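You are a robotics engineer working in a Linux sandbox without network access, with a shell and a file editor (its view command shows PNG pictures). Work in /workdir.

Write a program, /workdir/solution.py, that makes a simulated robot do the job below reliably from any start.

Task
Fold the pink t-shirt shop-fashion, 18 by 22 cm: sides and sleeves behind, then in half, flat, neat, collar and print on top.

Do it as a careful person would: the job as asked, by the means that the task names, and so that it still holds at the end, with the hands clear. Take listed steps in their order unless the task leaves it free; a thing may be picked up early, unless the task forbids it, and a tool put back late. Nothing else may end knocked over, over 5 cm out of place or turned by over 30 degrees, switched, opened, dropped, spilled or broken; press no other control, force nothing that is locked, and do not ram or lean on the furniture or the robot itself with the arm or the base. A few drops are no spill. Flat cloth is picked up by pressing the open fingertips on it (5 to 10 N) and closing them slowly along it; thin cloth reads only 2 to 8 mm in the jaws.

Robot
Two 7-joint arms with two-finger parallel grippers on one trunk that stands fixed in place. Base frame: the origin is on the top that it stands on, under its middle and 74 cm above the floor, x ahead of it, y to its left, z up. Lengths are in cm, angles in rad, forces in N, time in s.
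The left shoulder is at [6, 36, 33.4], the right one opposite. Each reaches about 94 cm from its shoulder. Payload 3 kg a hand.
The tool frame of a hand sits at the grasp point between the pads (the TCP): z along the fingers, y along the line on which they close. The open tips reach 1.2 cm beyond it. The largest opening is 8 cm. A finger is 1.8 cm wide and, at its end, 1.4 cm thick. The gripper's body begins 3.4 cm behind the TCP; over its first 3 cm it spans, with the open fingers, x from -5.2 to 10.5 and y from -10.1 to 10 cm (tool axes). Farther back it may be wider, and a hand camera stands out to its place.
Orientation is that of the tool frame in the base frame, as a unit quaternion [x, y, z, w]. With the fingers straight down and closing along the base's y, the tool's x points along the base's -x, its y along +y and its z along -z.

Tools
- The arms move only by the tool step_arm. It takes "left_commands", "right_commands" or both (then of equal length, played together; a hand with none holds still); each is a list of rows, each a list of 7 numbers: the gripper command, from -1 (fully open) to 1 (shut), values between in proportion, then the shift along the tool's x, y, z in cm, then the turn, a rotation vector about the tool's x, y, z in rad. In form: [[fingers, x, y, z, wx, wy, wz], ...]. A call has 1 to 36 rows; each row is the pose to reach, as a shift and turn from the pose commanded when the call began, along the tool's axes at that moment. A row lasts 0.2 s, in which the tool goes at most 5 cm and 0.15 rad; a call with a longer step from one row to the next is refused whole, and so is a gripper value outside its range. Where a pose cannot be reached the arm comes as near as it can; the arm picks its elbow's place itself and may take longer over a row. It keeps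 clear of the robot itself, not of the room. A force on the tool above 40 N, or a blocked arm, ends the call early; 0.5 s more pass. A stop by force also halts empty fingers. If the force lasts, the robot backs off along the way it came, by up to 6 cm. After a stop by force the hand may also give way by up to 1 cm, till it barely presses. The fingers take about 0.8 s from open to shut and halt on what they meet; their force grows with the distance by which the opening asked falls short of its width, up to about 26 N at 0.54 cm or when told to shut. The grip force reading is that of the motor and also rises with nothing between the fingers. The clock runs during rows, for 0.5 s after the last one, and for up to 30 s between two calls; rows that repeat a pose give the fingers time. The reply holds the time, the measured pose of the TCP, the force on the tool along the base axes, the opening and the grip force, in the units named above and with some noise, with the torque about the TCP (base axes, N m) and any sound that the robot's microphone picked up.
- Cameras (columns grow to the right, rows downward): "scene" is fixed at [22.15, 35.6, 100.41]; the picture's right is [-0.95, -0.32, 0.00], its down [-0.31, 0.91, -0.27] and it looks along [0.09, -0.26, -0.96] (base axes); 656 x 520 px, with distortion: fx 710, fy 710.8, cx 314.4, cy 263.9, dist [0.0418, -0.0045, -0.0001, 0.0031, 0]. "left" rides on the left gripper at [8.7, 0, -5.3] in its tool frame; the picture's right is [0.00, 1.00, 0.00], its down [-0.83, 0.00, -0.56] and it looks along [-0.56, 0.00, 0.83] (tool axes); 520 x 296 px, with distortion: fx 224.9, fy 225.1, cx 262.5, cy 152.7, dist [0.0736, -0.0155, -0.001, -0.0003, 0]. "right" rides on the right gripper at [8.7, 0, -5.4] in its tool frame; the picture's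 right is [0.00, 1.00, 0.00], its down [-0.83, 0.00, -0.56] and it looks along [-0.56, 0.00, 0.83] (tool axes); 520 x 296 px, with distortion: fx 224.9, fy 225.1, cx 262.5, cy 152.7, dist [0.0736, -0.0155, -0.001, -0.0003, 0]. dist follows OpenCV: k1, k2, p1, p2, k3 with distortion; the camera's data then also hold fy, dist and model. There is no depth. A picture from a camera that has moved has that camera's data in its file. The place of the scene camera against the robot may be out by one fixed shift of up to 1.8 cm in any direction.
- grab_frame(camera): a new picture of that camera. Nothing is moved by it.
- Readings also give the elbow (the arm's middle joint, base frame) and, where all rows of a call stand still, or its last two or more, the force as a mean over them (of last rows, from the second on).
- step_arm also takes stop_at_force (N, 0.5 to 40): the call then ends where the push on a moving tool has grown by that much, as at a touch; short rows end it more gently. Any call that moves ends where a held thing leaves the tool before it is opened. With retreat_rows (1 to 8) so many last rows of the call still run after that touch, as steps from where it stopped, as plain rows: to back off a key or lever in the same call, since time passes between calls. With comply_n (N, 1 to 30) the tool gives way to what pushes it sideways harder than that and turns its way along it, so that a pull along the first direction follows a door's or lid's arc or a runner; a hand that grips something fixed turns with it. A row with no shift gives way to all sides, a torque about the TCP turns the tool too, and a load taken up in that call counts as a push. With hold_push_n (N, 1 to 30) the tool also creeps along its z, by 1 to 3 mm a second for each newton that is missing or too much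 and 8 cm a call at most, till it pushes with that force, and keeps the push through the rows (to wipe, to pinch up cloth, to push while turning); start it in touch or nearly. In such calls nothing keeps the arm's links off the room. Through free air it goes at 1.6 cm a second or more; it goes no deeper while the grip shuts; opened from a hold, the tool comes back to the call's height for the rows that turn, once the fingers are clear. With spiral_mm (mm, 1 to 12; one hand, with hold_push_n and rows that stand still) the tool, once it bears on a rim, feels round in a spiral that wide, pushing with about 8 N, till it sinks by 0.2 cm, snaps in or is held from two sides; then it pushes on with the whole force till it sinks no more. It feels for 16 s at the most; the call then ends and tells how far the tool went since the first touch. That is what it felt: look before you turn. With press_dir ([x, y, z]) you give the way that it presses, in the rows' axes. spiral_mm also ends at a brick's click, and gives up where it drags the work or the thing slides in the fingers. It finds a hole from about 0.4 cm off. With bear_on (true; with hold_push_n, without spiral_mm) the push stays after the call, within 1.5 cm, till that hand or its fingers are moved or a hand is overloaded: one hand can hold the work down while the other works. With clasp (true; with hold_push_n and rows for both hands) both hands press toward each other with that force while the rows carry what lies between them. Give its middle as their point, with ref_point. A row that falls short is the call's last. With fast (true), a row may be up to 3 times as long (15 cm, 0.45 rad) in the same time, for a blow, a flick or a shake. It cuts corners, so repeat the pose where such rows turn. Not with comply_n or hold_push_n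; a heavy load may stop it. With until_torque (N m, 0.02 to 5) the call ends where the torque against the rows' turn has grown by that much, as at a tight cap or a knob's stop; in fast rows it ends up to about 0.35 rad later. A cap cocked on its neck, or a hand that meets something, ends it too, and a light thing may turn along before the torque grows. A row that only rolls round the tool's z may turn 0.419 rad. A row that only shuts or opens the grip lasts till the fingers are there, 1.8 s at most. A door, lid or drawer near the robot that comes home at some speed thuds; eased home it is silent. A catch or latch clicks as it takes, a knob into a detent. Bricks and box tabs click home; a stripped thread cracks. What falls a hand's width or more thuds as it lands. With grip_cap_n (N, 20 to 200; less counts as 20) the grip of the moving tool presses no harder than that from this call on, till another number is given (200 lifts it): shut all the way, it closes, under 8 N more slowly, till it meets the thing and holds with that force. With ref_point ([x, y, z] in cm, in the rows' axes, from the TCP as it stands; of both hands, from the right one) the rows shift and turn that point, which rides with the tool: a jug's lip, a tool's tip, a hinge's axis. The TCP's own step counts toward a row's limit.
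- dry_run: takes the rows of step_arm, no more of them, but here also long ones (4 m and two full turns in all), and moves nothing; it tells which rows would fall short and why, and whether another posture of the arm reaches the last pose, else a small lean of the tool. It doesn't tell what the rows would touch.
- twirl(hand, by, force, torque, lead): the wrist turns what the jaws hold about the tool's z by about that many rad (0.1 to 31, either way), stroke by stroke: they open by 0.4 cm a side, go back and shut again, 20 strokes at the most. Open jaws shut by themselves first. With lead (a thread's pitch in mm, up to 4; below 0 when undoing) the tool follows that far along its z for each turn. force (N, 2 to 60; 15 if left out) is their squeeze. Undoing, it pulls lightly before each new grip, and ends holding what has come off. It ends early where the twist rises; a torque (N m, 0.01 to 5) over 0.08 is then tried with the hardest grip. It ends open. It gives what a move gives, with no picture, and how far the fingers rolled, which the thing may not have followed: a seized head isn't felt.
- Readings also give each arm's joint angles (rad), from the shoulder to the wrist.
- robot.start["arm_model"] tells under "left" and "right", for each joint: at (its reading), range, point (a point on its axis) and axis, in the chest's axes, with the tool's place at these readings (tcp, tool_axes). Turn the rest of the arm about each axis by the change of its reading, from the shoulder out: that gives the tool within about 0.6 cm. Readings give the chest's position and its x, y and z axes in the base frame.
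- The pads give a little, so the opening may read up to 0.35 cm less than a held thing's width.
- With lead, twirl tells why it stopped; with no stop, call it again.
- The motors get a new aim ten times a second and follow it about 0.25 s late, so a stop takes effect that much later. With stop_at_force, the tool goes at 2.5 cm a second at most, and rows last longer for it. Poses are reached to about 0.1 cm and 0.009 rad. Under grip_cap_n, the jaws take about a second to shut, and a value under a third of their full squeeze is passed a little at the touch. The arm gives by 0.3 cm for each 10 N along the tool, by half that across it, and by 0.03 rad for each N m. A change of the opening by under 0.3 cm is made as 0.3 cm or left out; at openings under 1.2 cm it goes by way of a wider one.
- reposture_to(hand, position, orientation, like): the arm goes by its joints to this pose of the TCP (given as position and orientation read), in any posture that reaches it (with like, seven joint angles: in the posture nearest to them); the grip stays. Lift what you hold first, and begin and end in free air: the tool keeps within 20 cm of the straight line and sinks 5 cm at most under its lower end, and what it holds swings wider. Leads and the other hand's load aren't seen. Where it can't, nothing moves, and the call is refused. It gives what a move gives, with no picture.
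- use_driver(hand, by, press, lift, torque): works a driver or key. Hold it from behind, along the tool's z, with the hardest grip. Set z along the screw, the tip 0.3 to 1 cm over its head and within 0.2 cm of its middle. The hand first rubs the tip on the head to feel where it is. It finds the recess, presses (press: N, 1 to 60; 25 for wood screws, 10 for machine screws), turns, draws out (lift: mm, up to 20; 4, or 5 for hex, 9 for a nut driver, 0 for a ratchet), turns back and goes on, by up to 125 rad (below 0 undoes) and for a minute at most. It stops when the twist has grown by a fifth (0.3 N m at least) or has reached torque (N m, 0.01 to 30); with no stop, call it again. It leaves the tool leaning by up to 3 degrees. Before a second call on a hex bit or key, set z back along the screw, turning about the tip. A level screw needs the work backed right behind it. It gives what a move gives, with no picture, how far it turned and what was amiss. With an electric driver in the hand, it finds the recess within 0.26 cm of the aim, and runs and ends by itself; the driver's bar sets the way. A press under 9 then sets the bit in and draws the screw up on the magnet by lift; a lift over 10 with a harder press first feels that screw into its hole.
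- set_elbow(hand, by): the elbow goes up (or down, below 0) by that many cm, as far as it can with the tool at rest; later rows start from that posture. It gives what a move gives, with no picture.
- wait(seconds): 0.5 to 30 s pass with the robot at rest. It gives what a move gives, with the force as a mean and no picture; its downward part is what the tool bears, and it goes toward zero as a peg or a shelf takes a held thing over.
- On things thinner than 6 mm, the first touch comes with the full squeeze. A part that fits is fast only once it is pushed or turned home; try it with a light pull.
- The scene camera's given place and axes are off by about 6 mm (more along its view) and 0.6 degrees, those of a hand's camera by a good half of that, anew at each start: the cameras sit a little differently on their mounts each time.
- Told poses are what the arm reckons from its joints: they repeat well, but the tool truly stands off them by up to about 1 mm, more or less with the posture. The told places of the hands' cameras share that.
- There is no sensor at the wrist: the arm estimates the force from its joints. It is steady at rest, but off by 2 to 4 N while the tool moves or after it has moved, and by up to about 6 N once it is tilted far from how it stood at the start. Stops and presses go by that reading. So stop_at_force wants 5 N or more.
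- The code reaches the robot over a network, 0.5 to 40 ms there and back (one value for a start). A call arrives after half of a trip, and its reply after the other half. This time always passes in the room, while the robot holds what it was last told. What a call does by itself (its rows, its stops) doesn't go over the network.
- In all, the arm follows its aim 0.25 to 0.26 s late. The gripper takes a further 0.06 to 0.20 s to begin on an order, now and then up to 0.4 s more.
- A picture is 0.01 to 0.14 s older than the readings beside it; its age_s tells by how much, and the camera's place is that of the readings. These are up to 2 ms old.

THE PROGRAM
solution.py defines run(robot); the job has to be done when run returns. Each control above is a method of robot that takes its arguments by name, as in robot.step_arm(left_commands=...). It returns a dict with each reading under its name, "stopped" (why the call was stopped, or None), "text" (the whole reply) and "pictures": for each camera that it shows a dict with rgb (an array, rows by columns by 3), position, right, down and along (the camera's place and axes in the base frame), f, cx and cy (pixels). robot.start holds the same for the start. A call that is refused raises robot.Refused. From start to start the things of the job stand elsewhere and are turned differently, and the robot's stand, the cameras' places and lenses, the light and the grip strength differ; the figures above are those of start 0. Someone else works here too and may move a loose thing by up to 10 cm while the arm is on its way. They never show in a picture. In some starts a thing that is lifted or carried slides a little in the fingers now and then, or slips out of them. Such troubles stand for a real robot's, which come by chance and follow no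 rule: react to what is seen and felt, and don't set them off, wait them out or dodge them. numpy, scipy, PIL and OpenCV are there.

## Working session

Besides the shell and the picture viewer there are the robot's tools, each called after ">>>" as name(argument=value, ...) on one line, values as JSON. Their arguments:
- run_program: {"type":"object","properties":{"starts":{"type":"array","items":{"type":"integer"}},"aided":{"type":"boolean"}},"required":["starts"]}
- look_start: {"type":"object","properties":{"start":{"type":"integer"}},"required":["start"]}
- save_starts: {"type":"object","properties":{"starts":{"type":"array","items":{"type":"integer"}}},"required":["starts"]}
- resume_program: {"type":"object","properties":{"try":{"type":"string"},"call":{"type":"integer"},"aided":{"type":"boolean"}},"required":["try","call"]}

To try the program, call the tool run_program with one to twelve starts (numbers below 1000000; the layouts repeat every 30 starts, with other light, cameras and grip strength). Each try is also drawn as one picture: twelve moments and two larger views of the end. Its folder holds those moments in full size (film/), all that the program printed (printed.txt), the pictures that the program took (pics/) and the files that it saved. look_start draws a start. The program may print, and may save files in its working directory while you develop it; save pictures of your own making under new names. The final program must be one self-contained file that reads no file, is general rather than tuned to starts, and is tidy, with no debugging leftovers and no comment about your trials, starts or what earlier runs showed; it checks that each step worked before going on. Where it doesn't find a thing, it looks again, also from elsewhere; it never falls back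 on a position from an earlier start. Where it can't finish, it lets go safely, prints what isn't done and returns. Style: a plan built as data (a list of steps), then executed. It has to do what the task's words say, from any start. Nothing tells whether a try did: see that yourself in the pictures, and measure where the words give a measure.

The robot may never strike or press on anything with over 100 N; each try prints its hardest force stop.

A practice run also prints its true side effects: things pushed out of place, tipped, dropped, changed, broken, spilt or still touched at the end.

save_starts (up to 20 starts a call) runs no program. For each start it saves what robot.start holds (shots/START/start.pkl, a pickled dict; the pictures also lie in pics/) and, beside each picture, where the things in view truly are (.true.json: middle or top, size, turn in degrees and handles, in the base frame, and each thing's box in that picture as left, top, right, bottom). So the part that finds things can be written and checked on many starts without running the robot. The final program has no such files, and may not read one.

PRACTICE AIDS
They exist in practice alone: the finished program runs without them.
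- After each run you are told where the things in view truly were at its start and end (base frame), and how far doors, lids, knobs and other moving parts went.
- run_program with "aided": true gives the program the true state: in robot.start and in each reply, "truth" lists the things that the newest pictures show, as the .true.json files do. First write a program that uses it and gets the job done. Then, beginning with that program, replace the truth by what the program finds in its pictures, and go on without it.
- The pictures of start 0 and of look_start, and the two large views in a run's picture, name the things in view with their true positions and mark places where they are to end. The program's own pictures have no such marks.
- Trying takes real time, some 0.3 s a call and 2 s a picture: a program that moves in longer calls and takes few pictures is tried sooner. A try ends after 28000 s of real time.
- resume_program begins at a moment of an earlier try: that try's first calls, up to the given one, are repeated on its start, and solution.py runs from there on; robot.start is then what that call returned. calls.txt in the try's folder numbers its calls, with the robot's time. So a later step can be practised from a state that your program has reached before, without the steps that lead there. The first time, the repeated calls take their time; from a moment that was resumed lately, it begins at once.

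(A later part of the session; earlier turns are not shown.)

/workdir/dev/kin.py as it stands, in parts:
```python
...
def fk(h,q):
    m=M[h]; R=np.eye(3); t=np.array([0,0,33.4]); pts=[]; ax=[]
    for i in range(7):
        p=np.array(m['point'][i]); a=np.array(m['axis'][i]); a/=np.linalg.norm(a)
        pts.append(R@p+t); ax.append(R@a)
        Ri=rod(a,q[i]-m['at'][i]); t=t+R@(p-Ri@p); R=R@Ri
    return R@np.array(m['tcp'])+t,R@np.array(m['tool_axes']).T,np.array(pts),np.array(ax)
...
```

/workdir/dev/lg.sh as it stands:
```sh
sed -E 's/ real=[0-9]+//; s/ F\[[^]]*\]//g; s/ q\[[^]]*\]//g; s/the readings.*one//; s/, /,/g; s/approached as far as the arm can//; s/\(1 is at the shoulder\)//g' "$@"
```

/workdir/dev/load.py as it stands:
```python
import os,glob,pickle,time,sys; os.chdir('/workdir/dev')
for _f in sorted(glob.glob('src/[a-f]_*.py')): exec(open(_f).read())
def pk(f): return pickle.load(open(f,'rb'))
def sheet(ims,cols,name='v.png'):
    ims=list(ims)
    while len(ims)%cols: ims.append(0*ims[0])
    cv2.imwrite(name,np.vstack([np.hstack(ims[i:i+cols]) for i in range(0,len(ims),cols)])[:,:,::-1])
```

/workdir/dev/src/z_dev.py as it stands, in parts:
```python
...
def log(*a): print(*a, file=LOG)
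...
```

```bash
cd /workdir; for s in 1 2 3 4 5 6 7 8 9 10 11 12; do echo "== $s $(grep PARAMS runs/013_start$s/log.txt | cut -c10-60)"; grep -E "^LOOK|^FITS|TROUBLE|CRASH|can False" runs/013_start$s/log.txt | sed -E 's/ wall [0-9.]+ [0-9.None]+ \(\[\[.*\], ([0-9.]+), ([0-9.]+)\)/ open \1 z \2/; s/LOOK //; s/the readings.*//; s/FITS //' | tr '\n' ';' | cut -c1-900; echo; done; cat dev/tops.py dev/zt.py
```

```text
== 1 {'inset': 1.8, 'plough': 3.5, 'shoulder': 12.0, 'ti
[11.65, 5.49, 5.34];start area 334 print 0.0 open 0.22 z 6.5;[7.26, 1.86, 2.45];spread area 796 print 0.0 open 0.55 z 3.9;[5.59, 0.48, 2.16];spread area 970 print 0.0 open 0.67 z 2.5;[1.36, 0.64, 0.46];shoulders area 1359 print 0.0 open 0.91 z 2.8;side1 area 1060 print 0.0 open 0.71 z 3.5;

== 2 {'inset': 0.7, 'plough': 3.5, 'shoulder': 15.0, 'ti
[11.92, 5.73, 5.57];start area 318 print 0.0 open 0.22 z 6.5;[5.66, 0.39, 1.64];spread area 1046 print 0.0 open 0.71 z 3.6;TROUBLE stopped in row 5 (right hand): the force on the tool passed its limit at 40 N (;[5.4, 0.34, 1.71];trouble area 1022 print 0.0 open 0.7 z 3.5;TROUBLE stopped in row 5 (right hand): the force on the tool passed its limit at 40 N (;[5.62, 0.37, 1.84];trouble area 975 print 0.0 open 0.67 z 3.5;[0.62, 0.47, 0.48];shoulders area 1453 print 0.0 open 0.98 z 2.0;

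== 3 {'inset': 1.8, 'plough': 3.5, 'shoulder': 9.0, 'tip
[11.73, 5.59, 5.42];start area 328 print 0.0 open 0.22 z 6.5;[4.75, 0.43, 1.32];spread area 1093 print 0.0 open 0.73 z 3.5;TROUBLE stopped in row 1 (right hand): the force on the tool passed its limit at 40 N (;[4.96, 0.58, 1.32];trouble area 1060 print 0.0 open 0.71 z 3.7;TROUBLE stopped in row 1 (right hand): the force on the tool passed its limit at 40 N (;[5.31, 0.91, 1.37];trouble area 1010 print 0.0 open 0.68 z 4.2;[2.21, 1.44, 0.83];shoulders area 1297 print 0.0 open 0.85 z 4.1;can False ('l', [22.5, 15.8, 2.2, -89.2, -20.0]) ('r', [23.3, -12.1, 2.2, 90.8, -10.0]);can False ('l', [22.5, 15.8, 2.2, -89.2, -30.0]) ('r', [23.3, -12.1, 2.2, 80.8, -10.0]);can False ('l', [22.5, 15.8, 2.2, -79.2, -20.0]) ('r', [23.3, -12.1, 2.2, 90.8, -20.0]);can False ('l', [22.5, 15.8, 2.2, -69.2, -20.0]) ('r', [23.3, -12.1, 2.2, 100.8, -10.0]);can False ('l', [22.5, 15.8, 2.2, -99.2, -30.0]) ('r', [2

== 4 {'inset': 0.7, 'plough': 3.5, 'shoulder': 12.0, 'ti
[11.78, 5.58, 5.42];start area 326 print 0.0 open 0.22 z 6.5;[5.18, 0.5, 2.0];spread area 1027 print 0.0 open 0.68 z 2.9;TROUBLE the right hand has no cloth;[5.83, 0.82, 2.17];trouble area 935 print 0.0 open 0.63 z 2.8;TROUBLE stopped in row 5 (right hand): the force on the tool passed its limit at 40 N (;[6.6, 0.95, 2.07];trouble area 900 print 0.0 open 0.61 z 3.1;[1.88, 1.13, 0.47];shoulders area 1360 print 0.0 open 0.9 z 3.1;can False ('l', [22.2, 17.0, 2.2, -94.6, -30.0]) ('r', [20.7, -10.8, 2.2, 85.4, -10.0]);can False ('l', [22.2, 17.0, 2.2, -84.6, -30.0]) ('r', [20.7, -10.8, 2.2, 85.4, -20.0]);can False ('l', [22.2, 17.0, 2.2, -94.6, -20.0]) ('r', [20.7, -10.8, 2.2, 75.4, -10.0]);[2.03, 1.58, 0.3];hem area 1381 print 0.0 open 0.91 z 2.9;

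== 5 {'inset': 1.8, 'plough': 3.5, 'shoulder': 15.0, 'ti
[11.83, 5.61, 5.44];start area 325 print 0.0 open 0.22 z 6.5;[4.72, 0.35, 1.7];spread area 1076 print 0.0 open 0.72 z 3.2;TROUBLE stopped in row 2 (right hand): the force on the tool passed its limit at 40 N (;[4.94, 0.34, 1.87];trouble area 1037 print 0.0 open 0.69 z 3.1;[0.73, 0.58, 0.49];shoulders area 1449 print 0.0 open 0.95 z 2.1;side1 area 1074 print 0.0 open 0.71 z 2.3;side2 area 748 print 0.0 open 0.51 z 4.0;half area 378 print 24.1 open 0.25 z 5.8;

== 6 {'inset': 0.7, 'plough': 3.5, 'shoulder': 9.0, 'tip
[11.79, 5.63, 5.45];start area 326 print 0.0 open 0.22 z 6.5;[6.54, 0.7, 2.08];spread area 890 print 0.0 open 0.6 z 5.1;[1.13, 0.61, 0.52];shoulders area 1390 print 0.0 open 0.91 z 2.6;side1 area 1097 print 0.0 open 0.72 z 3.4;side2 area 777 print 0.0 open 0.52 z 3.7;half area 416 print 24.0 open 0.28 z 4.6;

== 7 {'inset': 1.8, 'plough': 3.5, 'shoulder': 12.0, 'ti
[11.7, 5.53, 5.38];start area 331 print 0.0 open 0.22 z 6.5;[5.15, 0.35, 1.89];spread area 1015 print 0.0 open 0.68 z 3.4;TROUBLE stopped in row 5 (right hand): the force on the tool passed its limit at 40 N (;[5.34, 0.37, 1.98];trouble area 986 print 0.0 open 0.66 z 3.4;TROUBLE stopped in row 1 (right hand): the force on the tool passed its limit at 40 N (;[6.18, 0.49, 2.14];trouble area 946 print 0.0 open 0.64 z 3.4;TROUBLE stopped in row 2 (right hand): the force on the tool passed its limit at 40 N (;[6.5, 0.63, 2.08];trouble area 897 print 0.0 open 0.62 z 3.5;[2.19, 1.33, 0.68];shoulders area 1307 print 0.0 open 0.87 z 3.0;

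== 8 {'inset': 0.7, 'plough': 3.5, 'shoulder': 15.0, 'ti
[11.87, 5.72, 5.5];start area 324 print 0.0 open 0.22 z 6.5;[5.67, 0.42, 2.16];spread area 975 print 0.0 open 0.66 z 3.7;[0.77, 0.62, 0.34];shoulders area 1454 print 0.0 open 0.97 z 2.3;side1 area 1082 print 0.0 open 0.72 z 3.8;side2 area 803 print 0.0 open 0.54 z 3.8;TROUBLE the right hand has no cloth;trouble area 770 print 0.0 open 0.52 z 3.0;

== 9 {'inset': 1.8, 'plough': 3.5, 'shoulder': 9.0, 'tip
[11.74, 5.56, 5.39];start area 328 print 0.0 open 0.22 z 6.5;[3.96, 1.73, 0.26];spread area 1075 print 0.0 open 0.72 z 2.5;[1.78, 1.26, 0.27];hem area 1384 print 27.0 open 0.93 z 2.3;[3.17, 1.45, 1.98];shoulders area 1193 print 0.0 open 0.79 z 3.5;

== 10  {'inset': 0.7, 'plough': 3.5, 'shoulder': 12.0, 't
[11.57, 5.48, 5.27];start area 340 print 0.0 open 0.22 z 6.5;[5.28, 0.53, 2.08];spread area 1025 print 0.0 open 0.67 z 2.8;[2.5, 1.45, 0.57];shoulders area 1328 print 0.0 open 0.85 z 3.2;can False ('l', [16.5, 17.1, 2.2, -94.3, -30.0]) ('r', [15.4, -10.6, 2.2, 115.7, -20.0]);can False ('l', [16.5, 17.1, 2.2, -84.3, -30.0]) ('r', [15.4, -10.6, 2.2, 115.7, -10.0]);can False ('l', [16.5, 17.1, 2.2, -74.3, -30.0]) ('r', [15.4, -10.6, 2.2, 105.7, -10.0]);can False ('l', [16.5, 17.1, 2.2, -94.3, -20.0]) ('r', [15.4, -10.6, 2.2, 125.7, -20.0]);can False ('l', [16.5, 17.1, 2.2, -104.3, -30.0]) ('r', [15.4, -10.6, 2.2, 125.7, -10.0]);TROUBLE stopped in row 25 (right hand): the force on the tool passed its limit at 40 N (;[2.48, 1.46, 0.55];trouble area 1332 print 0.0 open 0.85 z 3.2;can False ('l', [16.5, 17.4, 2.2, -94.8, -30.0]) ('r', [15.5, -10.3, 2.2, 95.2, 0.0]);can False ('l', [16.5, 17.4, 

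== 11  {'inset': 1.8, 'plough': 3.5, 'shoulder': 15.0, 't
[11.77, 5.64, 5.44];start area 325 print 0.0 open 0.22 z 6.5;[5.36, 0.39, 1.72];spread area 1016 print 0.0 open 0.69 z 3.0;[0.99, 0.53, 0.8];shoulders area 1387 print 0.0 open 0.95 z 3.3;side1 area 1059 print 0.0 open 0.72 z 3.3;side2 area 726 print 0.0 open 0.5 z 4.3;half area 372 print 22.0 open 0.26 z 4.8;

== 12  {'inset': 0.7, 'plough': 3.5, 'shoulder': 9.0, 'ti
[11.57, 5.55, 5.3];start area 341 print 0.0 open 0.22 z 6.5;[5.99, 0.41, 2.03];spread area 995 print 0.0 open 0.66 z 3.7;[1.7, 1.01, 0.61];shoulders area 1375 print 0.0 open 0.9 z 2.4;can False ('l', [20.4, 15.6, 2.2, -91.2, -30.0]) ('r', [20.2, -12.3, 2.2, 88.8, -20.0]);can False ('l', [20.4, 15.6, 2.2, -91.2, -20.0]) ('r', [20.2, -12.3, 2.2, 88.8, -10.0]);can False ('l', [20.4, 15.6, 2.2, -101.2, -30.0]) ('r', [20.2, -12.3, 2.2, 78.8, -20.0]);can False ('l', [20.4, 15.6, 2.2, -81.2, -30.0]) ('r', [20.2, -12.3, 2.2, 98.8, -20.0]);TROUBLE stopped in row 17 (left hand): the arm was blocked (arm near the other arm); the commanded pose is now the measured one;[1.7, 1.03, 0.6];trouble area 1376 print 0.0 open 0.9 z 2.4;can False ('l', [20.4, 15.7, 2.2, -91.0, -30.0]) ('r', [20.2, -12.3, 2.2, 89.0, -20.0]);TROUBLE stopped in row 17 (left hand): the arm was blocked (arm near the other arm); th

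import sys,glob,cv2,numpy as np
# tops.py run cols scale [pattern] [starts]
run,cols,sc=sys.argv[1],int(sys.argv[2]),float(sys.argv[3]); pat=sys.argv[4] if len(sys.argv)>4 else '*'; st=sys.argv[5:]
ims=[]
for d in sorted(glob.glob(f'/workdir/runs/{run}_start*'),key=lambda d:int(d.split('start')[-1])):
    s=d.split('start')[-1]
    if st and s not in st: continue
    for f in sorted(glob.glob(d+f'/top_{pat}.png')):
        if 'top_00' in f and pat=='*': continue
        o=cv2.imread(f); im=np.vstack([o[:18,120:410],o[64:,130:420]]); im=cv2.resize(im,None,fx=sc,fy=sc,interpolation=cv2.INTER_CUBIC)
        cv2.putText(im,s+':'+f.split('top_')[-1][:2],(3,im.shape[0]-5),0,.5,(0,0,255),2); ims.append(im)
while len(ims)%cols: ims.append(0*ims[0])
cv2.imwrite('/workdir/dev/v.png',np.vstack([np.hstack(ims[i:i+cols]) for i in range(0,len(ims),cols)]))
exec(open('/workdir/dev/load.py').read())
# zt.py cols res run start:look ...   high-res merged top views
cols,res,run=int(sys.argv[1]),float(sys.argv[2]),sys.argv[3]; ims=[]
x0,x1,y0,y1=map(float,os.environ.get('BOX','10,64,-30,30').split(','))
G=np.stack(np.meshgrid(x1-np.arange(int((x1-x0)*res))/res,y1-np.arange(int((y1-y0)*res))/res,indexing='ij'),-1)
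for a in sys.argv[4:]:
    s,k=a.split(':'); fs=sorted(glob.glob(f'../runs/{run}_start{s}/snap_*_look.pkl')); k=int(k); fs=fs[2*k:2*k+2] if k>=0 else fs[-2:]; acc=0; ws=1e-9
    for f in fs:
        d=pk(f); t=d.pop('truth'); (h,p),=d.items()
        uv=pixels_of(p,np.dstack([G,0*G[...,0]+.5])).astype(np.float32); rgb=cv2.remap(p['rgb'],uv[...,0],uv[...,1],cv2.INTER_LANCZOS4).astype(float)
        rgb*=170/np.percentile(rgb[...,1],75)
        w=np.exp(-np.sum((G-p['position'][:2])**2,-1)/9**2)[...,None]*1e9+1e-6; acc=acc+w*rgb; ws=ws+w
    im=np.clip(acc/ws,0,255).astype(np.uint8).copy(); px=lambda p:(int((y1-p[1])*res),int((x1-p[0])*res))
    for x in range(0,80,5):
        for y in range(-60,61,5): cv2.circle(im,px((x,y)),1+(x%10==0 and y%10==0),(0,0,255),-1)
        if x%10==0: cv2.putText(im,str(x),px((x,y1)),0,.4,(0,0,0),1)
    for y in range(-60,61,10): cv2.putText(im,str(y),px((x0+.5,y+.7)),0,.4,(0,0,0),1)
    if t:
        for p in t['own_corners']+[t['neck']]: cv2.circle(im,px(p),3,(0,255,255),1)
    cv2.putText(im,a,(30,18),0,.6,(255,0,0),2); ims.append(im)
sheet(ims,cols)
```

```bash
cd /workdir/dev; BOX=8,64,-27,27 python zt.py 4 7 013 5:-4 2>/dev/null; python - <<'E'
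s=open('zt.py').read().replace("fs=fs[2*k:2*k+2] if k>=0 else fs[-2:]","k%=len(fs)//2; fs=fs[2*k:2*k+2]"); open('zt.py','w').write(s)
E
BOX=8,64,-27,27 python zt.py 4 7 013 5:-4 5:-3 5:-2 5:-1 6:-4 6:-3 6:-2 6:-1 11:-4 11:-3 11:-2 11:-1
```

```text
(no output)
```

View /workdir/dev/v.png

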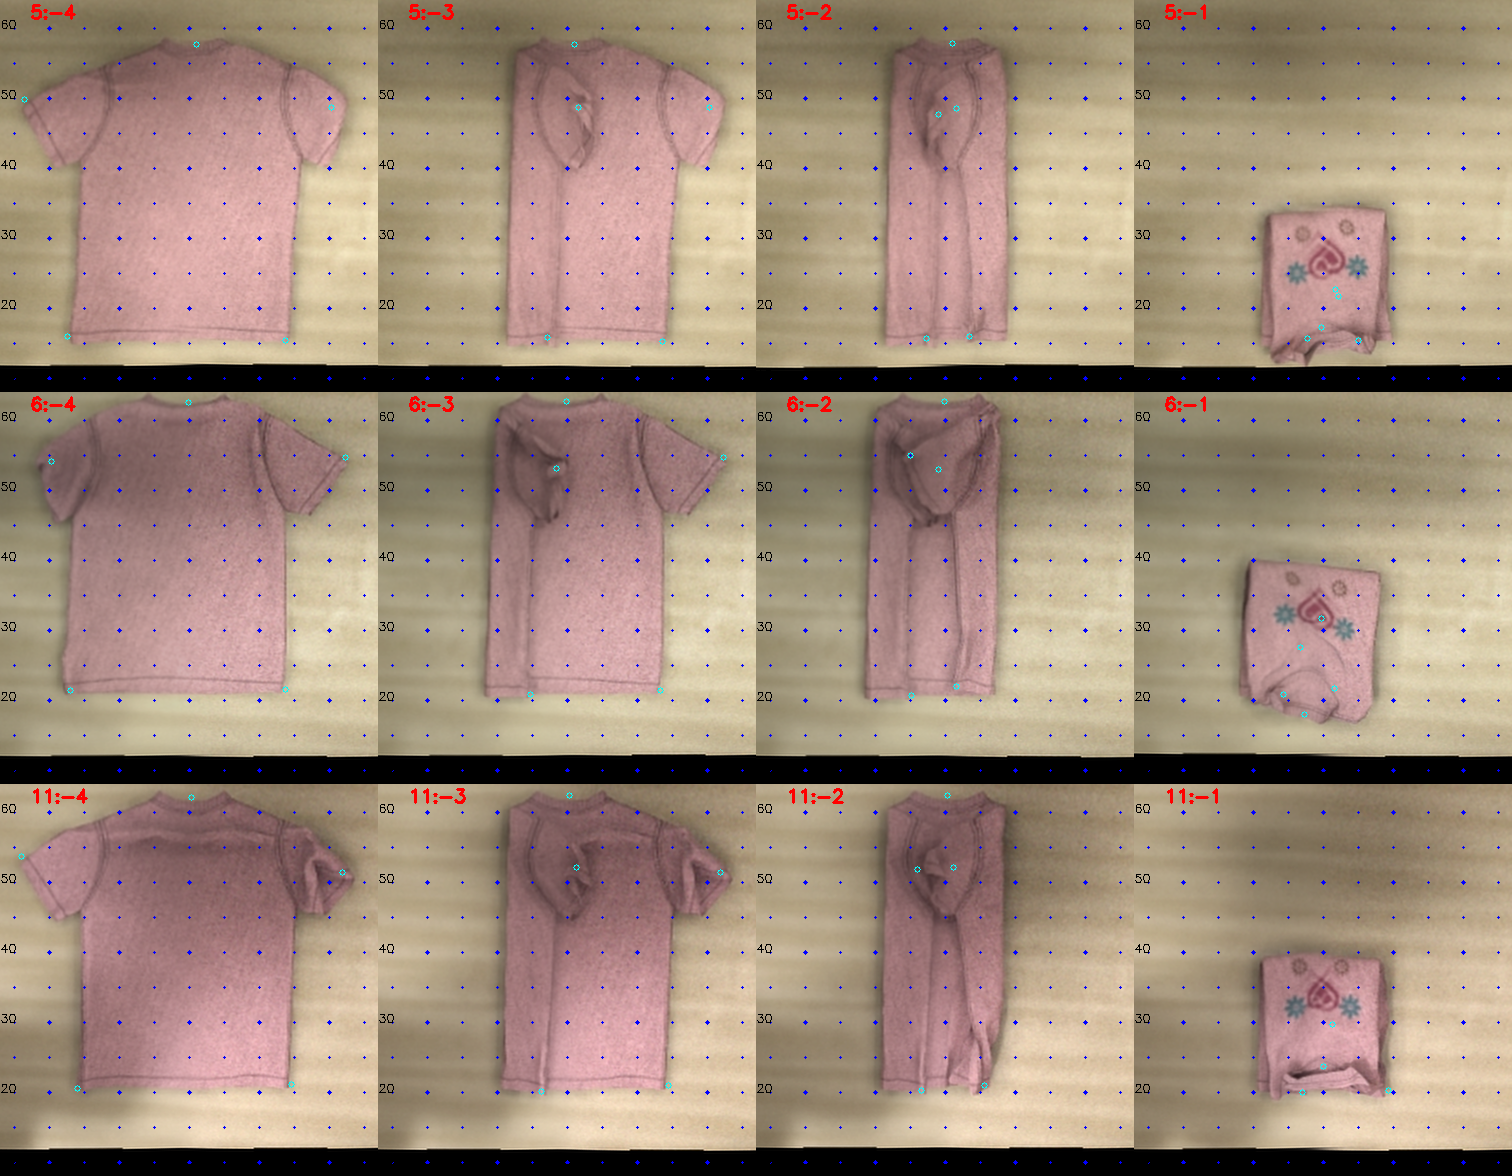

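```bash
cd /workdir
cp -r dev/src dev/src_013; for s in 2 3 7; do echo == $s; grep -B3 -A0 "stopped in" runs/013_start$s/log.txt | grep '^\[' | sed -E 's/ real=[0-9]+//; s/the force on the tool passed its limit at 40 N \(the reading//; s/, /,/g' | cut -c1-290 | head -7; done
```

```text
== 2
[pinch] t=86.7   | l [55.4,2.8,2.3,-129.0,0.1,-0.2] F[0.1,0.8,1.6] o3.82 g0.1 q[0.4,0.7,0.2,2.0,-0.3,0.5,-1.5] | r [37.3,-20.6,2.2,51.4,-0.1,0.0] F[1.4,-3.7,-0.5] o3.78 g0.1 q[0.5,0.3,-0.0,2.8,0.2,0.0,-0.6]
[pinch] t=88.5 stopped in row 5 (right hand):   | l [55.3,2.8,1.6,-128.6,0.1,-0.0] F[0.3,0.5,3.2] o3.82 g0.1 q[0.4,0.7,0.2,2.0,-0.3,0.5,-1.5] | r [37.4,-20.6,1.5,51.4,0.0,0.6] F[-1.0,-3.0,2.4] o3.78 g0.0 q[0.5,0.3,0.0,2.8,0.2,0.0,-0.6]
[pinch] t=103.9   | l [54.9,3.4,2.2,-130.2,0.1,-0.0] F[-1.5,0.8,3.3] o3.78 g0.2 q[0.3,0.7,0.2,2.0,-0.3,0.5,-1.5] | r [35.6,-20.0,2.2,49.7,0.1,-0.2] F[1.1,0.3,0.7] o3.82 g0.1 q[0.5,0.3,-0.0,2.9,0.0,-0.0,-0.4]
[pinch] t=105.8 stopped in row 5 (right hand):   | l [54.9,3.4,1.6,-130.3,0.1,-0.0] F[0.0,1.2,2.6] o3.78 g0.0 q[0.3,0.7,0.2,2.0,-0.3,0.5,-1.5] | r [35.7,-20.0,1.5,49.8,0.2,0.7] F[2.1,-1.5,2.4] o3.82 g0.4 q[0.5,0.3,0.0,2.8,0.0,-0.0,-0.4]
== 3
[pinch] t=62.6   | l [49.9,-5.2,2.3,-128.0,0.1,-0.1] F[0.3,0.2,1.1] o3.82 g0.0 q[0.8,0.7,-0.1,2.0,0.1,0.5,-1.5] | r [40.1,-19.0,2.1,52.1,-0.0,-0.4] F[0.0,1.7,0.2] o3.82 g0.0 q[0.4,0.3,0.0,2.7,-0.1,0.1,-0.3]
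[pinch] t=64.1   | l [49.9,-5.2,1.5,-128.0,0.2,-0.2] F[-0.7,1.5,4.4] o3.85 g0.5 q[0.8,0.7,-0.1,2.0,0.1,0.5,-1.5] | r [40.2,-19.0,1.4,52.2,0.2,-0.1] F[-6.1,-4.6,31.9] o3.82 g0.1 q[0.4,0.4,0.0,2.7,-0.1,0.1,-0.3]
[pinch] t=64.7 stopped in row 1 (right hand):   | l [49.9,-5.2,1.5,-128.0,0.0,-0.3] F[-0.1,0.6,1.7] o3.02 g0.5 q[0.8,0.7,-0.1,2.0,0.1,0.5,-1.5] | r [40.2,-19.0,1.6,52.2,0.4,0.1] F[0.0,0.1,1.7] o3.02 g0.1 q[0.4,0.4,0.0,2.7,-0.1,0.1,-0.3]
[pinch] t=81.1   | l [49.0,-4.7,2.2,-129.6,0.0,0.0] F[0.0,-0.3,1.9] o3.82 g0.1 q[0.8,0.7,-0.0,2.0,0.1,0.5,-1.5] | r [39.2,-18.5,2.2,50.2,-0.1,0.0] F[-0.4,2.2,1.8] o3.74 g0.1 q[0.4,0.3,0.1,2.7,-0.3,0.1,-0.2]
[pinch] t=82.7   | l [49.0,-4.8,1.5,-129.6,0.1,-0.2] F[-0.2,-0.8,3.5] o3.82 g0.2 q[0.8,0.7,-0.0,2.0,0.1,0.5,-1.5] | r [39.3,-18.5,1.4,50.3,0.2,0.1] F[-3.3,-1.5,15.3] o3.78 g1.2 q[0.4,0.4,0.0,2.7,-0.3,0.1,-0.2]
[pinch] t=83.3 stopped in row 1 (right hand):   | l [49.0,-4.7,1.5,-129.6,0.1,-0.2] F[0.1,-0.8,2.8] o3.02 g0.0 q[0.8,0.7,-0.0,2.0,0.1,0.5,-1.5] | r [39.3,-18.5,1.5,50.3,0.1,0.2] F[0.4,-0.7,2.9] o3.06 g0.2 q[0.4,0.4,0.1,2.7,-0.3,0.1,-0.2]
== 7
[pinch] t=61.7   | l [51.3,-1.3,2.2,-129.4,0.0,0.1] F[1.2,0.5,-0.7] o3.8 g0.1 q[0.5,0.7,0.2,2.0,-0.3,0.5,-1.4] | r [36.8,-19.8,2.2,50.7,-0.2,-0.2] F[0.2,-0.3,0.3] o3.83 g0.0 q[0.4,0.3,0.0,2.8,-0.2,0.0,-0.3]
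[pinch] t=63.6 stopped in row 5 (right hand):   | l [51.4,-1.4,1.5,-129.4,0.0,0.1] F[0.5,0.2,1.0] o3.8 g0.1 q[0.5,0.7,0.2,2.0,-0.3,0.5,-1.4] | r [36.9,-19.8,1.4,50.6,-0.0,0.3] F[-0.4,1.1,2.4] o3.83 g0.0 q[0.4,0.3,0.0,2.8,-0.2,0.0,-0.3]
[pinch] t=79.9   | l [50.7,-0.8,2.1,-130.5,0.3,-0.1] F[1.2,-0.3,-0.5] o3.8 g0.0 q[0.4,0.6,0.2,2.1,-0.3,0.5,-1.4] | r [35.7,-19.0,2.2,49.3,-0.2,0.1] F[3.1,2.7,0.3] o3.77 g0.2 q[0.4,0.3,0.0,2.8,-0.3,0.0,-0.2]
[pinch] t=81.4   | l [50.8,-0.8,1.4,-130.5,0.2,-0.4] F[-0.3,2.5,7.0] o3.8 g0.8 q[0.4,0.7,0.2,2.1,-0.3,0.5,-1.4] | r [35.8,-19.0,1.4,49.3,0.0,0.4] F[-1.2,1.2,8.0] o3.77 g0.1 q[0.4,0.3,0.0,2.8,-0.3,-0.0,-0.2]
[pinch] t=82.1 stopped in row 1 (right hand):   | l [50.8,-0.8,1.5,-130.5,0.2,-0.4] F[0.6,0.2,1.5] o2.81 g0.5 q[0.4,0.7,0.2,2.0,-0.3,0.5,-1.4] | r [35.7,-19.0,1.4,49.4,-0.1,0.6] F[-0.3,2.0,1.4] o2.96 g0.4 q[0.4,0.3,0.0,2.8,-0.3,-0.0,-0.2]
[pinch] t=100.2   | l [50.2,-0.4,2.3,-132.7,-0.2,0.2] F[-0.6,0.7,0.3] o3.83 g0.0 q[0.9,0.6,-0.2,2.1,0.2,0.4,-1.8] | r [34.2,-18.1,2.2,47.4,0.3,0.0] F[1.2,1.0,-0.8] o3.77 g0.1 q[0.4,0.3,0.0,2.8,-0.5,-0.0,0.1]
[pinch] t=101.8   | l [50.2,-0.5,1.4,-132.8,-0.2,0.1] F[-0.1,-0.4,8.2] o3.83 g0.7 q[0.9,0.6,-0.2,2.1,0.2,0.4,-1.8] | r [34.1,-18.1,1.5,47.4,0.3,0.4] F[1.1,2.5,2.9] o3.74 g0.1 q[0.5,0.3,-0.0,2.8,-0.5,-0.0,0.1]
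```

```bash
cd /workdir; for s in 1 2 3 4 5 6 7 8 9 10 11 12; do echo == $s; grep '^\[pinch' runs/013_start$s/log.txt | awk 'NR>3' | python -c "
import sys,re
L=sys.stdin.read().strip().split('\n'); out=[]
for l in L:
    m=re.findall(r'\| [lr] \[([^]]*)\] F\[([^]]*)\] o([0-9.]+) g([-0-9.]+)',l); t=re.search(r't=([0-9.]+)',l)[1]
    out.append((t,'STOP' if 'stopped' in l else '',[(float(p.split(',')[2]),float(f.split(',')[2]),float(o),float(g)) for p,f,o,g in m]))
for t,s,v in out:
    if v[0][0]<2.05 or s: print(' ',t,s,v)
"; done | head -120
```

```text
== 1
  121.6  [(1.4, 7.2, 3.77, 0.1), (1.5, 8.4, 3.81, 0.1)]
  123.4  [(1.4, 8.5, 0.44, 5.2), (1.5, 7.4, 0.24, 32.3)]
  145.8  [(1.5, 8.4, 3.81, 0.1), (1.4, 7.1, 3.81, 1.2)]
  147.5  [(1.5, 7.7, 0.65, 11.2), (1.5, 7.3, 0.48, 7.3)]
== 2
  88.5 STOP [(1.6, 3.2, 3.82, 0.1), (1.5, 2.4, 3.78, 0.0)]
  105.8 STOP [(1.6, 2.6, 3.78, 0.0), (1.5, 2.4, 3.82, 0.4)]
  124.9  [(1.6, 4.6, 3.78, 0.1), (1.4, 20.1, 3.82, 0.1)]
  127.1  [(1.6, 7.2, 0.25, 24.9), (1.5, 2.0, 0.29, 24.7)]
== 3
  64.1  [(1.5, 4.4, 3.85, 0.5), (1.4, 31.9, 3.82, 0.1)]
  64.7 STOP [(1.5, 1.7, 3.02, 0.5), (1.6, 1.7, 3.02, 0.1)]
  82.7  [(1.5, 3.5, 3.82, 0.2), (1.4, 15.3, 3.78, 1.2)]
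  83.3 STOP [(1.5, 2.8, 3.02, 0.0), (1.5, 2.9, 3.06, 0.2)]
  101.8  [(1.5, 4.7, 3.74, 0.0), (1.4, 5.6, 3.82, 0.7)]
  104.0  [(1.5, 7.0, 0.25, 43.7), (1.4, 9.5, 0.58, 8.0)]
  147.1  [(1.7, 2.0, 3.74, 0.1), (1.5, 2.8, 3.82, 0.1)]
  148.8  [(1.6, 4.1, 0.4, 6.6), (1.6, 2.3, 0.5, 5.2)]
== 4
  62.2  [(1.5, 9.5, 3.82, 0.7), (1.4, 7.2, 3.74, 0.1)]
  63.9  [(1.6, 7.5, 0.23, 34.0), (1.4, 6.1, 0.0, 25.6)]
  82.9 STOP [(1.6, 1.9, 3.78, 0.1), (1.6, 0.0, 3.78, 0.1)]
  103.8  [(1.6, 5.3, 3.82, 0.2), (1.4, 16.7, 3.78, 0.1)]
  105.5  [(1.5, 9.8, 0.43, 5.7), (1.4, 8.9, 0.31, 6.1)]
  129.8  [(1.6, 4.5, 3.78, 0.0), (1.5, 11.6, 3.74, 0.1)]
  132.4  [(1.7, 3.8, 0.31, 33.9), (1.6, 2.3, 0.23, 34.0)]
== 5
  62.4  [(1.4, 10.4, 3.81, 0.3), (1.4, 11.2, 3.78, 0.1)]
  63.2 STOP [(1.4, 1.5, 2.45, 0.7), (1.5, 3.1, 2.54, 0.3)]
  83.2  [(1.4, 7.1, 3.84, 0.9), (1.5, 8.0, 3.81, 0.2)]
  85.5  [(1.4, 9.2, 0.4, 6.0), (1.5, 6.4, 0.4, 4.4)]
  107.2  [(1.4, 7.1, 3.75, 0.1), (1.5, 7.2, 3.84, 0.6)]
  108.9  [(1.4, 7.7, 0.34, 6.3), (1.5, 7.0, 0.47, 7.0)]
  128.6  [(1.4, 3.0, 3.84, 0.1), (1.6, 8.7, 3.75, 0.6)]
  130.3  [(1.4, 7.4, 0.37, 3.6), (1.6, 7.0, 0.62, 14.7)]
  149.4  [(1.6, 6.1, 3.78, 0.1), (1.7, 8.1, 3.88, 0.3)]
  151.6  [(1.6, 6.3, 0.47, 20.8), (1.7, 7.2, 0.5, 20.9)]
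== 6
  75.9  [(1.5, 7.1, 3.83, 0.9), (1.5, 8.8, 3.8, 0.1)]
  78.1  [(1.5, 10.3, 0.29, 30.8), (1.5, 7.8, 0.31, 3.1)]
  100.3  [(1.7, 7.5, 3.82, 0.1), (1.5, 7.5, 3.83, 0.2)]
  102.0  [(1.6, 9.7, 0.45, 30.6), (1.5, 7.0, 0.34, 3.1)]
  117.7  [(1.5, 7.9, 3.82, 0.6), (1.4, 8.4, 3.83, 0.0)]
  119.4  [(1.5, 9.6, 0.4, 5.0), (1.5, 7.6, 0.31, 30.9)]
  136.7  [(1.6, 7.5, 3.85, 0.8), (1.5, 6.7, 3.82, 0.0)]
  138.9  [(1.7, 7.4, 0.34, 31.4), (1.5, 9.1, 0.56, 5.7)]
== 7
  63.6 STOP [(1.5, 1.0, 3.8, 0.1), (1.4, 2.4, 3.83, 0.0)]
  81.4  [(1.4, 7.0, 3.8, 0.8), (1.4, 8.0, 3.77, 0.1)]
  82.1 STOP [(1.5, 1.5, 2.81, 0.5), (1.4, 1.4, 2.96, 0.4)]
  101.8  [(1.4, 8.2, 3.83, 0.7), (1.5, 2.9, 3.74, 0.1)]
  102.5 STOP [(1.5, 0.8, 2.55, 0.0), (1.4, 8.9, 2.46, 0.2)]
  123.6  [(1.4, 9.6, 3.74, 0.1), (1.5, 5.8, 3.8, 0.1)]
  125.8  [(1.4, 6.3, 0.46, 5.8), (1.6, 2.6, 0.29, 39.7)]
== 8
  69.7  [(1.4, 10.4, 3.87, 1.4), (1.6, 7.3, 3.78, 0.4)]
  71.5  [(1.4, 7.5, 0.26, 23.8), (1.6, 6.6, 0.23, 24.4)]
  94.1  [(1.4, 8.5, 3.83, 0.0), (1.4, 7.9, 3.86, 1.6)]
  95.8  [(1.4, 8.7, 0.51, 5.0), (1.5, 5.5, 0.39, 3.3)]
  111.5  [(1.5, 2.1, 3.82, 0.2), (1.4, 10.0, 3.74, 0.1)]
  113.2  [(1.4, 6.2, 0.25, 5.8), (1.4, 8.7, 0.45, 4.3)]
  131.4  [(1.5, 8.0, 3.77, 0.2), (1.6, 6.6, 3.8, 0.4)]
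  133.1  [(1.6, 8.1, 0.6, 4.7), (1.6, 6.1, 0.0, 18.7)]
== 9
  62.4  [(1.5, 3.6, 3.78, 0.0), (1.4, 7.2, 3.78, 1.1)]
  64.1  [(1.5, 7.1, 0.51, 8.5), (1.4, 7.8, 0.38, 12.2)]
  86.5  [(1.6, 2.9, 3.81, 0.1), (1.5, 3.1, 3.75, 0.1)]
  88.2  [(1.5, 9.6, 0.41, 6.4), (1.5, 2.9, 0.38, 38.6)]
== 10
  62.5  [(1.5, 9.6, 3.88, 0.8), (1.5, 4.9, 3.81, 0.1)]
  64.7  [(1.5, 8.1, 0.43, 2.9), (1.5, 7.5, 0.19, 23.5)]
  106.5  [(1.7, 6.4, 3.81, 0.0), (1.6, 1.6, 3.78, 0.0)]
  108.8 STOP [(1.7, 5.9, 0.4, 4.6), (1.5, 4.3, 0.43, 5.4)]
  131.3  [(1.5, 9.5, 3.81, 0.5), (1.5, 6.5, 3.81, 1.2)]
  133.0  [(1.5, 6.8, 0.4, 3.9), (1.5, 9.3, 0.25, 24.1)]
== 11
  63.9  [(1.5, 6.7, 3.78, 0.3), (1.5, 7.9, 3.81, 0.0)]
  65.6  [(1.5, 7.3, 0.43, 4.2), (1.5, 7.1, 0.45, 5.9)]
  89.4  [(1.5, 8.5, 3.84, 0.1), (1.5, 5.5, 3.76, 0.0)]
  91.6  [(1.5, 7.7, 0.26, 35.1), (1.5, 7.6, 0.4, 6.5)]
  107.0  [(1.5, 7.4, 3.76, 0.2), (1.6, 5.5, 3.79, 0.1)]
  109.2  [(1.5, 7.4, 0.43, 6.8), (1.5, 9.1, 0.2, 35.1)]
  127.2  [(1.6, 8.9, 3.81, 0.9), (1.6, 6.7, 3.76, 0.2)]
  129.0  [(1.7, 9.6, 0.61, 9.9), (1.6, 8.4, 0.73, 4.2)]
== 12
  65.1  [(1.4, 7.9, 3.85, 0.4), (1.4, 5.5, 3.83, 1.1)]
  66.8  [(1.4, 7.0, 0.25, 35.7), (1.5, 8.3, 0.25, 36.4)]
```

```bash
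cd /workdir/dev; cat > t5.py <<'E'
exec(open('kin.py').read())
import re,glob
rows=[]
for d in glob.glob('../runs/013_start*'):
    L=[l for l in open(d+'/log.txt') if l.startswith('[pinch')]
    for l in L:
        m=re.findall(r'\| ([lr]) \[([^]]*)\] F\[([^]]*)\] o([0-9.]+) g([-0-9.]+) q\[([^]]*)\]',l)
        for h,p,f,o,g,q in m:
            p,f,q=[np.array(eval(x)) for x in(p,f,q)]; h={'l':'left','r':'right'}[h]
            if p[2]>2.05: continue
            P,R,pts,ax=fk(h,q); J=np.vstack([np.cross(ax,P-pts).T/100,ax.T*.2]); sv=np.linalg.svd(J)[1]
            rows.append((round(sv[-1],3),h[0],'STOP' if f'({h} hand)' in l else '',f[2],round(np.linalg.norm(p[:2]-(6,36 if h=='left' else -36))),p[3:5].round().tolist(),q.tolist()))
rows.sort()
for r in rows[:44]: print(*r)
print(len(rows),[r for r in rows[44:] if r[2] or r[3]>11])
E
python t5.py
```

```text
0.029 r  2.9 33 [47.0, 0.0] [0.5, 0.3, -0.0, 2.8, -0.5, -0.0, 0.1]
0.029 r  9.5 36 [48.0, 0.0] [0.4, 0.3, 0.0, 2.8, -0.5, 0.0, 0.2]
0.029 r STOP 8.9 33 [48.0, 0.0] [0.4, 0.3, 0.0, 2.8, -0.5, -0.0, 0.1]
0.03 l  2.0 26 [-89.0, -10.0] [1.2, 0.2, -0.3, 3.0, -0.4, 0.1, -0.2]
0.031 l  7.2 36 [-54.0, 0.0] [0.4, 0.3, 0.0, 2.8, -0.4, 0.0, -0.2]
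0.031 r  6.1 35 [50.0, 0.0] [0.4, 0.3, -0.0, 2.8, -0.4, -0.0, -0.1]
0.031 r  7.2 36 [50.0, 0.0] [0.3, 0.3, 0.0, 2.8, -0.4, 0.0, -0.1]
0.031 r  8.9 34 [53.0, 0.0] [0.7, 0.3, 0.0, 2.8, 0.4, -0.0, -0.6]
0.031 r  16.7 34 [54.0, -0.0] [0.6, 0.3, 0.0, 2.8, 0.4, -0.0, -0.6]
0.031 r STOP 0.0 34 [53.0, -0.0] [0.4, 0.3, 0.0, 2.8, -0.4, 0.0, -0.1]
0.033 l  8.5 35 [-54.0, 0.0] [0.5, 0.3, 0.0, 2.8, -0.3, -0.0, -0.1]
0.033 r  8.0 34 [49.0, 0.0] [0.4, 0.3, 0.0, 2.8, -0.3, -0.0, -0.2]
0.033 r STOP 1.4 34 [49.0, -0.0] [0.4, 0.3, 0.0, 2.8, -0.3, -0.0, -0.2]
0.034 l  2.9 32 [-90.0, -0.0] [1.0, 0.3, 0.0, 2.9, 0.3, -0.0, -0.8]
0.034 r  7.5 36 [56.0, 0.0] [0.4, 0.3, 0.0, 2.8, -0.2, 0.0, -0.4]
0.034 r STOP 2.4 35 [51.0, -0.0] [0.4, 0.3, 0.0, 2.8, -0.2, 0.0, -0.3]
0.034 r STOP 2.4 35 [51.0, 0.0] [0.5, 0.3, 0.0, 2.8, 0.2, 0.0, -0.6]
0.036 l  9.6 33 [-90.0, 0.0] [1.0, 0.3, 0.0, 2.9, 0.2, -0.0, -0.8]
0.036 r  2.0 33 [48.0, 0.0] [0.6, 0.3, -0.0, 2.9, -0.1, -0.1, -0.2]
0.036 r  2.3 31 [92.0, 0.0] [0.9, 0.3, 0.0, 2.9, -0.0, -0.1, -0.7]
0.036 r  2.6 33 [45.0, 0.0] [0.7, 0.3, 0.0, 2.9, 0.2, -0.0, -0.2]
0.036 r  3.1 32 [90.0, 0.0] [1.0, 0.3, -0.0, 2.9, -0.0, -0.1, -0.5]
0.036 r  5.8 33 [45.0, -0.0] [0.6, 0.3, 0.0, 2.9, 0.2, -0.0, -0.3]
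0.036 r  6.4 32 [50.0, 0.0] [0.6, 0.3, -0.0, 2.9, -0.0, -0.1, -0.3]
0.036 r  7.1 33 [52.0, 0.0] [0.5, 0.3, -0.0, 2.9, -0.1, -0.1, -0.3]
0.036 r  8.0 33 [50.0, 0.0] [0.5, 0.3, 0.0, 2.9, -0.0, -0.1, -0.4]
0.036 r STOP 2.4 34 [50.0, 0.0] [0.5, 0.3, 0.0, 2.8, 0.0, -0.0, -0.4]
0.036 r STOP 4.3 29 [105.0, 0.0] [1.1, 0.3, 0.1, 3.0, 0.3, -0.1, -0.9]
0.037 r  1.6 28 [105.0, 0.0] [1.1, 0.3, 0.2, 3.0, 0.3, -0.1, -0.9]
0.038 r  2.9 33 [90.0, -0.0] [0.9, 0.3, 0.0, 2.9, -0.1, -0.0, -0.6]
0.038 r  5.6 36 [48.0, -0.0] [0.3, 0.4, 0.1, 2.8, -0.5, 0.0, 0.1]
0.038 r  7.9 33 [52.0, -0.0] [0.4, 0.3, 0.0, 2.9, -0.1, -0.0, -0.3]
0.038 r  11.2 33 [51.0, 0.0] [0.4, 0.3, 0.0, 2.9, 0.0, -0.0, -0.5]
0.038 r  20.1 33 [48.0, 0.0] [0.5, 0.3, 0.0, 2.9, -0.1, -0.0, -0.2]
0.038 r STOP 3.1 33 [51.0, 0.0] [0.4, 0.3, 0.0, 2.9, 0.0, -0.0, -0.5]
0.039 l  4.1 28 [-89.0, -10.0] [1.1, 0.3, -0.3, 2.9, -0.4, 0.1, -0.3]
0.039 r  7.8 37 [57.0, 0.0] [0.4, 0.4, 0.1, 2.7, -0.4, 0.0, -0.1]
0.04 l  5.9 23 [-95.0, -20.0] [1.0, 0.2, -0.0, 3.0, -0.7, 0.3, 0.0]
0.04 l  6.4 21 [-95.0, -20.0] [1.0, 0.2, -0.0, 3.0, -0.7, 0.3, 0.1]
0.04 r  2.8 30 [91.0, 0.0] [0.9, 0.3, -0.0, 3.0, -0.0, -0.1, -0.6]
0.041 r  2.3 30 [95.0, -9.0] [1.2, 0.3, -0.3, 2.9, -0.3, 0.1, -0.4]
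0.041 r  11.6 29 [95.0, -10.0] [1.3, 0.3, -0.3, 2.9, -0.3, 0.1, -0.4]
0.042 r  6.6 31 [50.0, -10.0] [0.4, 0.3, 0.1, 2.8, -0.5, 0.2, 0.0]
0.042 r  7.3 32 [50.0, -10.0] [0.3, 0.3, 0.1, 2.8, -0.5, 0.2, -0.0]
154 [(np.float64(0.047), 'r', '', np.float64(15.3), 38, [50.0, 0.0], [0.4, 0.4, 0.0, 2.7, -0.3, 0.1, -0.2]), (np.float64(0.047), 'r', 'STOP', np.float64(2.9), 38, [50.0, 0.0], [0.4, 0.4, 0.1, 2.7, -0.3, 0.1, -0.2]), (np.float64(0.05), 'r', '', np.float64(31.9), 38, [52.0, 0.0], [0.4, 0.4, 0.0, 2.7, -0.1, 0.1, -0.3]), (np.float64(0.05), 'r', 'STOP', np.float64(1.7), 38, [52.0, 0.0], [0.4, 0.4, 0.0, 2.7, -0.1, 0.1, -0.3])]
```

```bash
cd /workdir/dev; cat mont.py; ls ../runs/013_start11/ | grep -E "hold|snap" | tr '\n' ' '; python mont.py 0.75 4 $(for s in 5 6 11; do ls ../runs/013_start$s/hold_* | tail -6 | grep -v "XX" | awk 'NR==1||NR==3||NR==5||NR==6'; done); for s in 5 6 11; do tail -n 12 ../runs/013_start$s/log.txt | sh lg.sh | grep -E "fold_in|release|can|shift|pinch" | cut -c1-170; done
```

```text
import sys,cv2,numpy as np,glob
# mont.py scale cols files...
sc=float(sys.argv[1]); cols=int(sys.argv[2]); fs=sys.argv[3:]
ims=[cv2.resize(cv2.imread(f),None,fx=sc,fy=sc,interpolation=cv2.INTER_CUBIC if sc>1 else cv2.INTER_AREA) for f in fs]
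for im,f in zip(ims,fs): cv2.putText(im,f.split('/')[-1][:-4],(5,18),0,.55,(0,0,255),1)
rows=[]
for i in range(0,len(ims),cols):
    r=ims[i:i+cols]; H=max(x.shape[0] for x in r)
    rows.append(np.hstack([np.pad(x,((0,H-x.shape[0]),(0,0),(0,0))) for x in r]))
W=max(r.shape[1] for r in rows)
cv2.imwrite('/workdir/dev/v.png',np.vstack([np.pad(r,((0,0),(0,W-r.shape[1]),(0,0))) for r in rows]))
hold_017.5_pinch_left.jpg hold_065.6_pinch_left.jpg hold_065.6_pinch_right.jpg hold_070.0_lay_face_down_left.jpg hold_070.0_lay_face_down_right.jpg hold_073.9_lay_face_down_left.jpg hold_073.9_lay_face_down_right.jpg hold_091.6_pinch_left.jpg hold_091.6_pinch_right.jpg hold_094.2_fold_side_left.jpg hold_094.2_fold_side_right.jpg hold_109.2_pinch_left.jpg hold_109.2_pinch_right.jpg hold_111.9_fold_side_left.jpg hold_111.9_fold_side_right.jpg hold_129.0_pinch_left.jpg hold_129.0_pinch_right.jpg hold_131.9_fold_in_half_left.jpg hold_131.9_fold_in_half_right.jpg hold_133.8_fold_in_half_left.jpg hold_133.8_fold_in_half_right.jpg snap_000_look.pkl snap_001_look.pkl snap_002_close_view.pkl snap_003_close_view.pkl snap_004_lowest_corner.pkl snap_005_lowest_corner.pkl snap_006_lowest_corner.pkl snap_007_lowest_corner.pkl snap_008_look.pkl snap_009_look.pkl snap_010_close_view.pkl snap_011_close_view.pkl snap_012_look.pkl snap_013_look.pkl snap_014_close_view.pkl snap_015_close_view.pkl snap_016_look.pkl snap_017_look.pkl snap_018_close_view.pkl snap_019_close_view.pkl snap_020_look.pkl snap_021_look.pkl snap_022_close_view.pkl snap_023_close_view.pkl snap_024_fold_in_half.pkl snap_025_fold_in_half.pkl snap_026_look.pkl snap_027_look.pkl can True ('l',[55.6,6.9,2.2,-91.2,0.0]) ('r',[55.6,-7.1,2.2,88.8,0.0])
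shift [55.6,6.9] [-0.25  0.75]
shift [55.6,-7.1] [0.   0.75]
[pinch] t=147.9   | l [55.4,7.6,2.1,-91.1,0.1,0.1] o3.78 g0.1 | r [55.6,-6.4,2.1,89.0,-0.1,0.2] o3.84 g0.2
[pinch] t=149.4   | l [55.5,7.6,1.6,-91.1,0.1,-0.1] o3.78 g0.1 | r [55.6,-6.4,1.7,89.0,-0.0,0.3] o3.88 g0.3
[pinch] t=151.6   | l [53.5,7.6,1.6,-91.1,0.2,0.3] o0.47 g20.8 | r [53.8,-6.3,1.7,88.5,0.0,-0.5] o0.5 g20.9
[fold_in_half] t=154.5   | l [29.5,8.3,14.7,-91.2,0.0,0.0] o0.47 g21.2 | r [29.7,-6.0,14.7,88.8,-0.2,0.4] o0.47 g20.6
[fold_in_half] t=159.2   | l [18.8,8.3,4.2,-90.9,-0.3,-20.2] o0.47 g21.6 | r [19.0,-5.6,4.2,88.9,0.2,20.1] o0.47 g20.8
[release] t=162.8   | l [25.7,8.2,19.2,-91.2,0.0,-33.4] o3.04 g0.0 | r [23.6,-5.8,20.6,88.6,0.1,24.6] o2.94 g0.1
can True ('l',[60.9,8.1,2.2,-91.1,0.0]) ('r',[61.5,-5.9,2.2,38.9,0.0])
shift [60.9,8.1] [ 1. -1.]
shift [61.5,-5.9] [-0.5 -0.5]
[pinch] t=135.1   | l [61.9,7.1,2.3,-91.1,0.1,-0.1] o3.83 g0.2 | r [61.1,-6.4,2.2,38.9,-0.1,0.3] o3.8 g0.1
[pinch] t=136.7   | l [62.0,7.1,1.6,-91.1,0.2,-0.3] o3.85 g0.8 | r [61.2,-6.4,1.5,39.0,-0.0,0.6] o3.82 g0.0
[pinch] t=138.9   | l [60.0,7.0,1.7,-91.3,-0.0,0.3] o0.34 g31.4 | r [59.9,-5.0,1.5,39.0,0.4,0.1] o0.56 g5.7
[fold_in_half] t=142.1   | l [34.5,7.8,14.6,-91.3,-0.1,0.1] o0.34 g31.6 | r [34.4,-4.3,14.6,38.9,-0.0,-0.1] o0.5 g5.3
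[fold_in_half] t=144.1   | l [23.7,7.9,4.2,-91.2,0.1,-17.5] o0.32 g31.5 | r [23.6,-4.2,4.3,39.2,-0.3,17.0] o0.5 g4.6
[release] t=147.5   | l [27.1,7.9,21.0,-91.1,0.1,-22.5] o3.02 g0.1 | r [27.5,-8.0,20.3,38.8,-10.8,25.6] o3.01 g0.0
can True ('l',[59.6,7.1,2.2,-90.6,0.0]) ('r',[60.1,-6.9,2.2,89.4,0.0])
shift [59.6,7.1] [0.25 0.  ]
shift [60.1,-6.9] [ 0.  -0.5]
[pinch] t=125.0   | l [59.8,7.1,2.2,-90.4,0.1,-0.2] o3.79 g0.1 | r [60.0,-7.4,2.2,89.6,-0.1,0.2] o3.84 g0.1
[pinch] t=127.2   | l [59.9,7.0,1.6,-90.5,-0.1,-0.2] o3.81 g0.9 | r [60.2,-7.3,1.6,89.4,0.2,0.5] o3.76 g0.2
[pinch] t=129.0   | l [58.2,7.1,1.7,-90.6,0.1,0.1] o0.61 g9.9 | r [58.3,-7.4,1.6,89.4,0.3,0.0] o0.73 g4.2
[fold_in_half] t=131.9   | l [34.2,7.5,14.6,-90.6,0.0,-0.2] o0.61 g9.9 | r [34.4,-7.0,14.7,89.4,-0.0,0.3] o0.24 g29.2
[fold_in_half] t=133.8   | l [24.0,7.5,4.2,-90.8,-0.2,-15.1] o0.61 g10.0 | r [24.3,-7.1,4.2,89.3,-0.3,15.1] o0.26 g29.5
[release] t=137.5   | l [26.6,7.4,21.2,-90.8,-0.0,-19.9] o3.01 g0.1 | r [26.3,-7.0,21.4,89.2,-0.1,17.6] o3.04 g0.0
```

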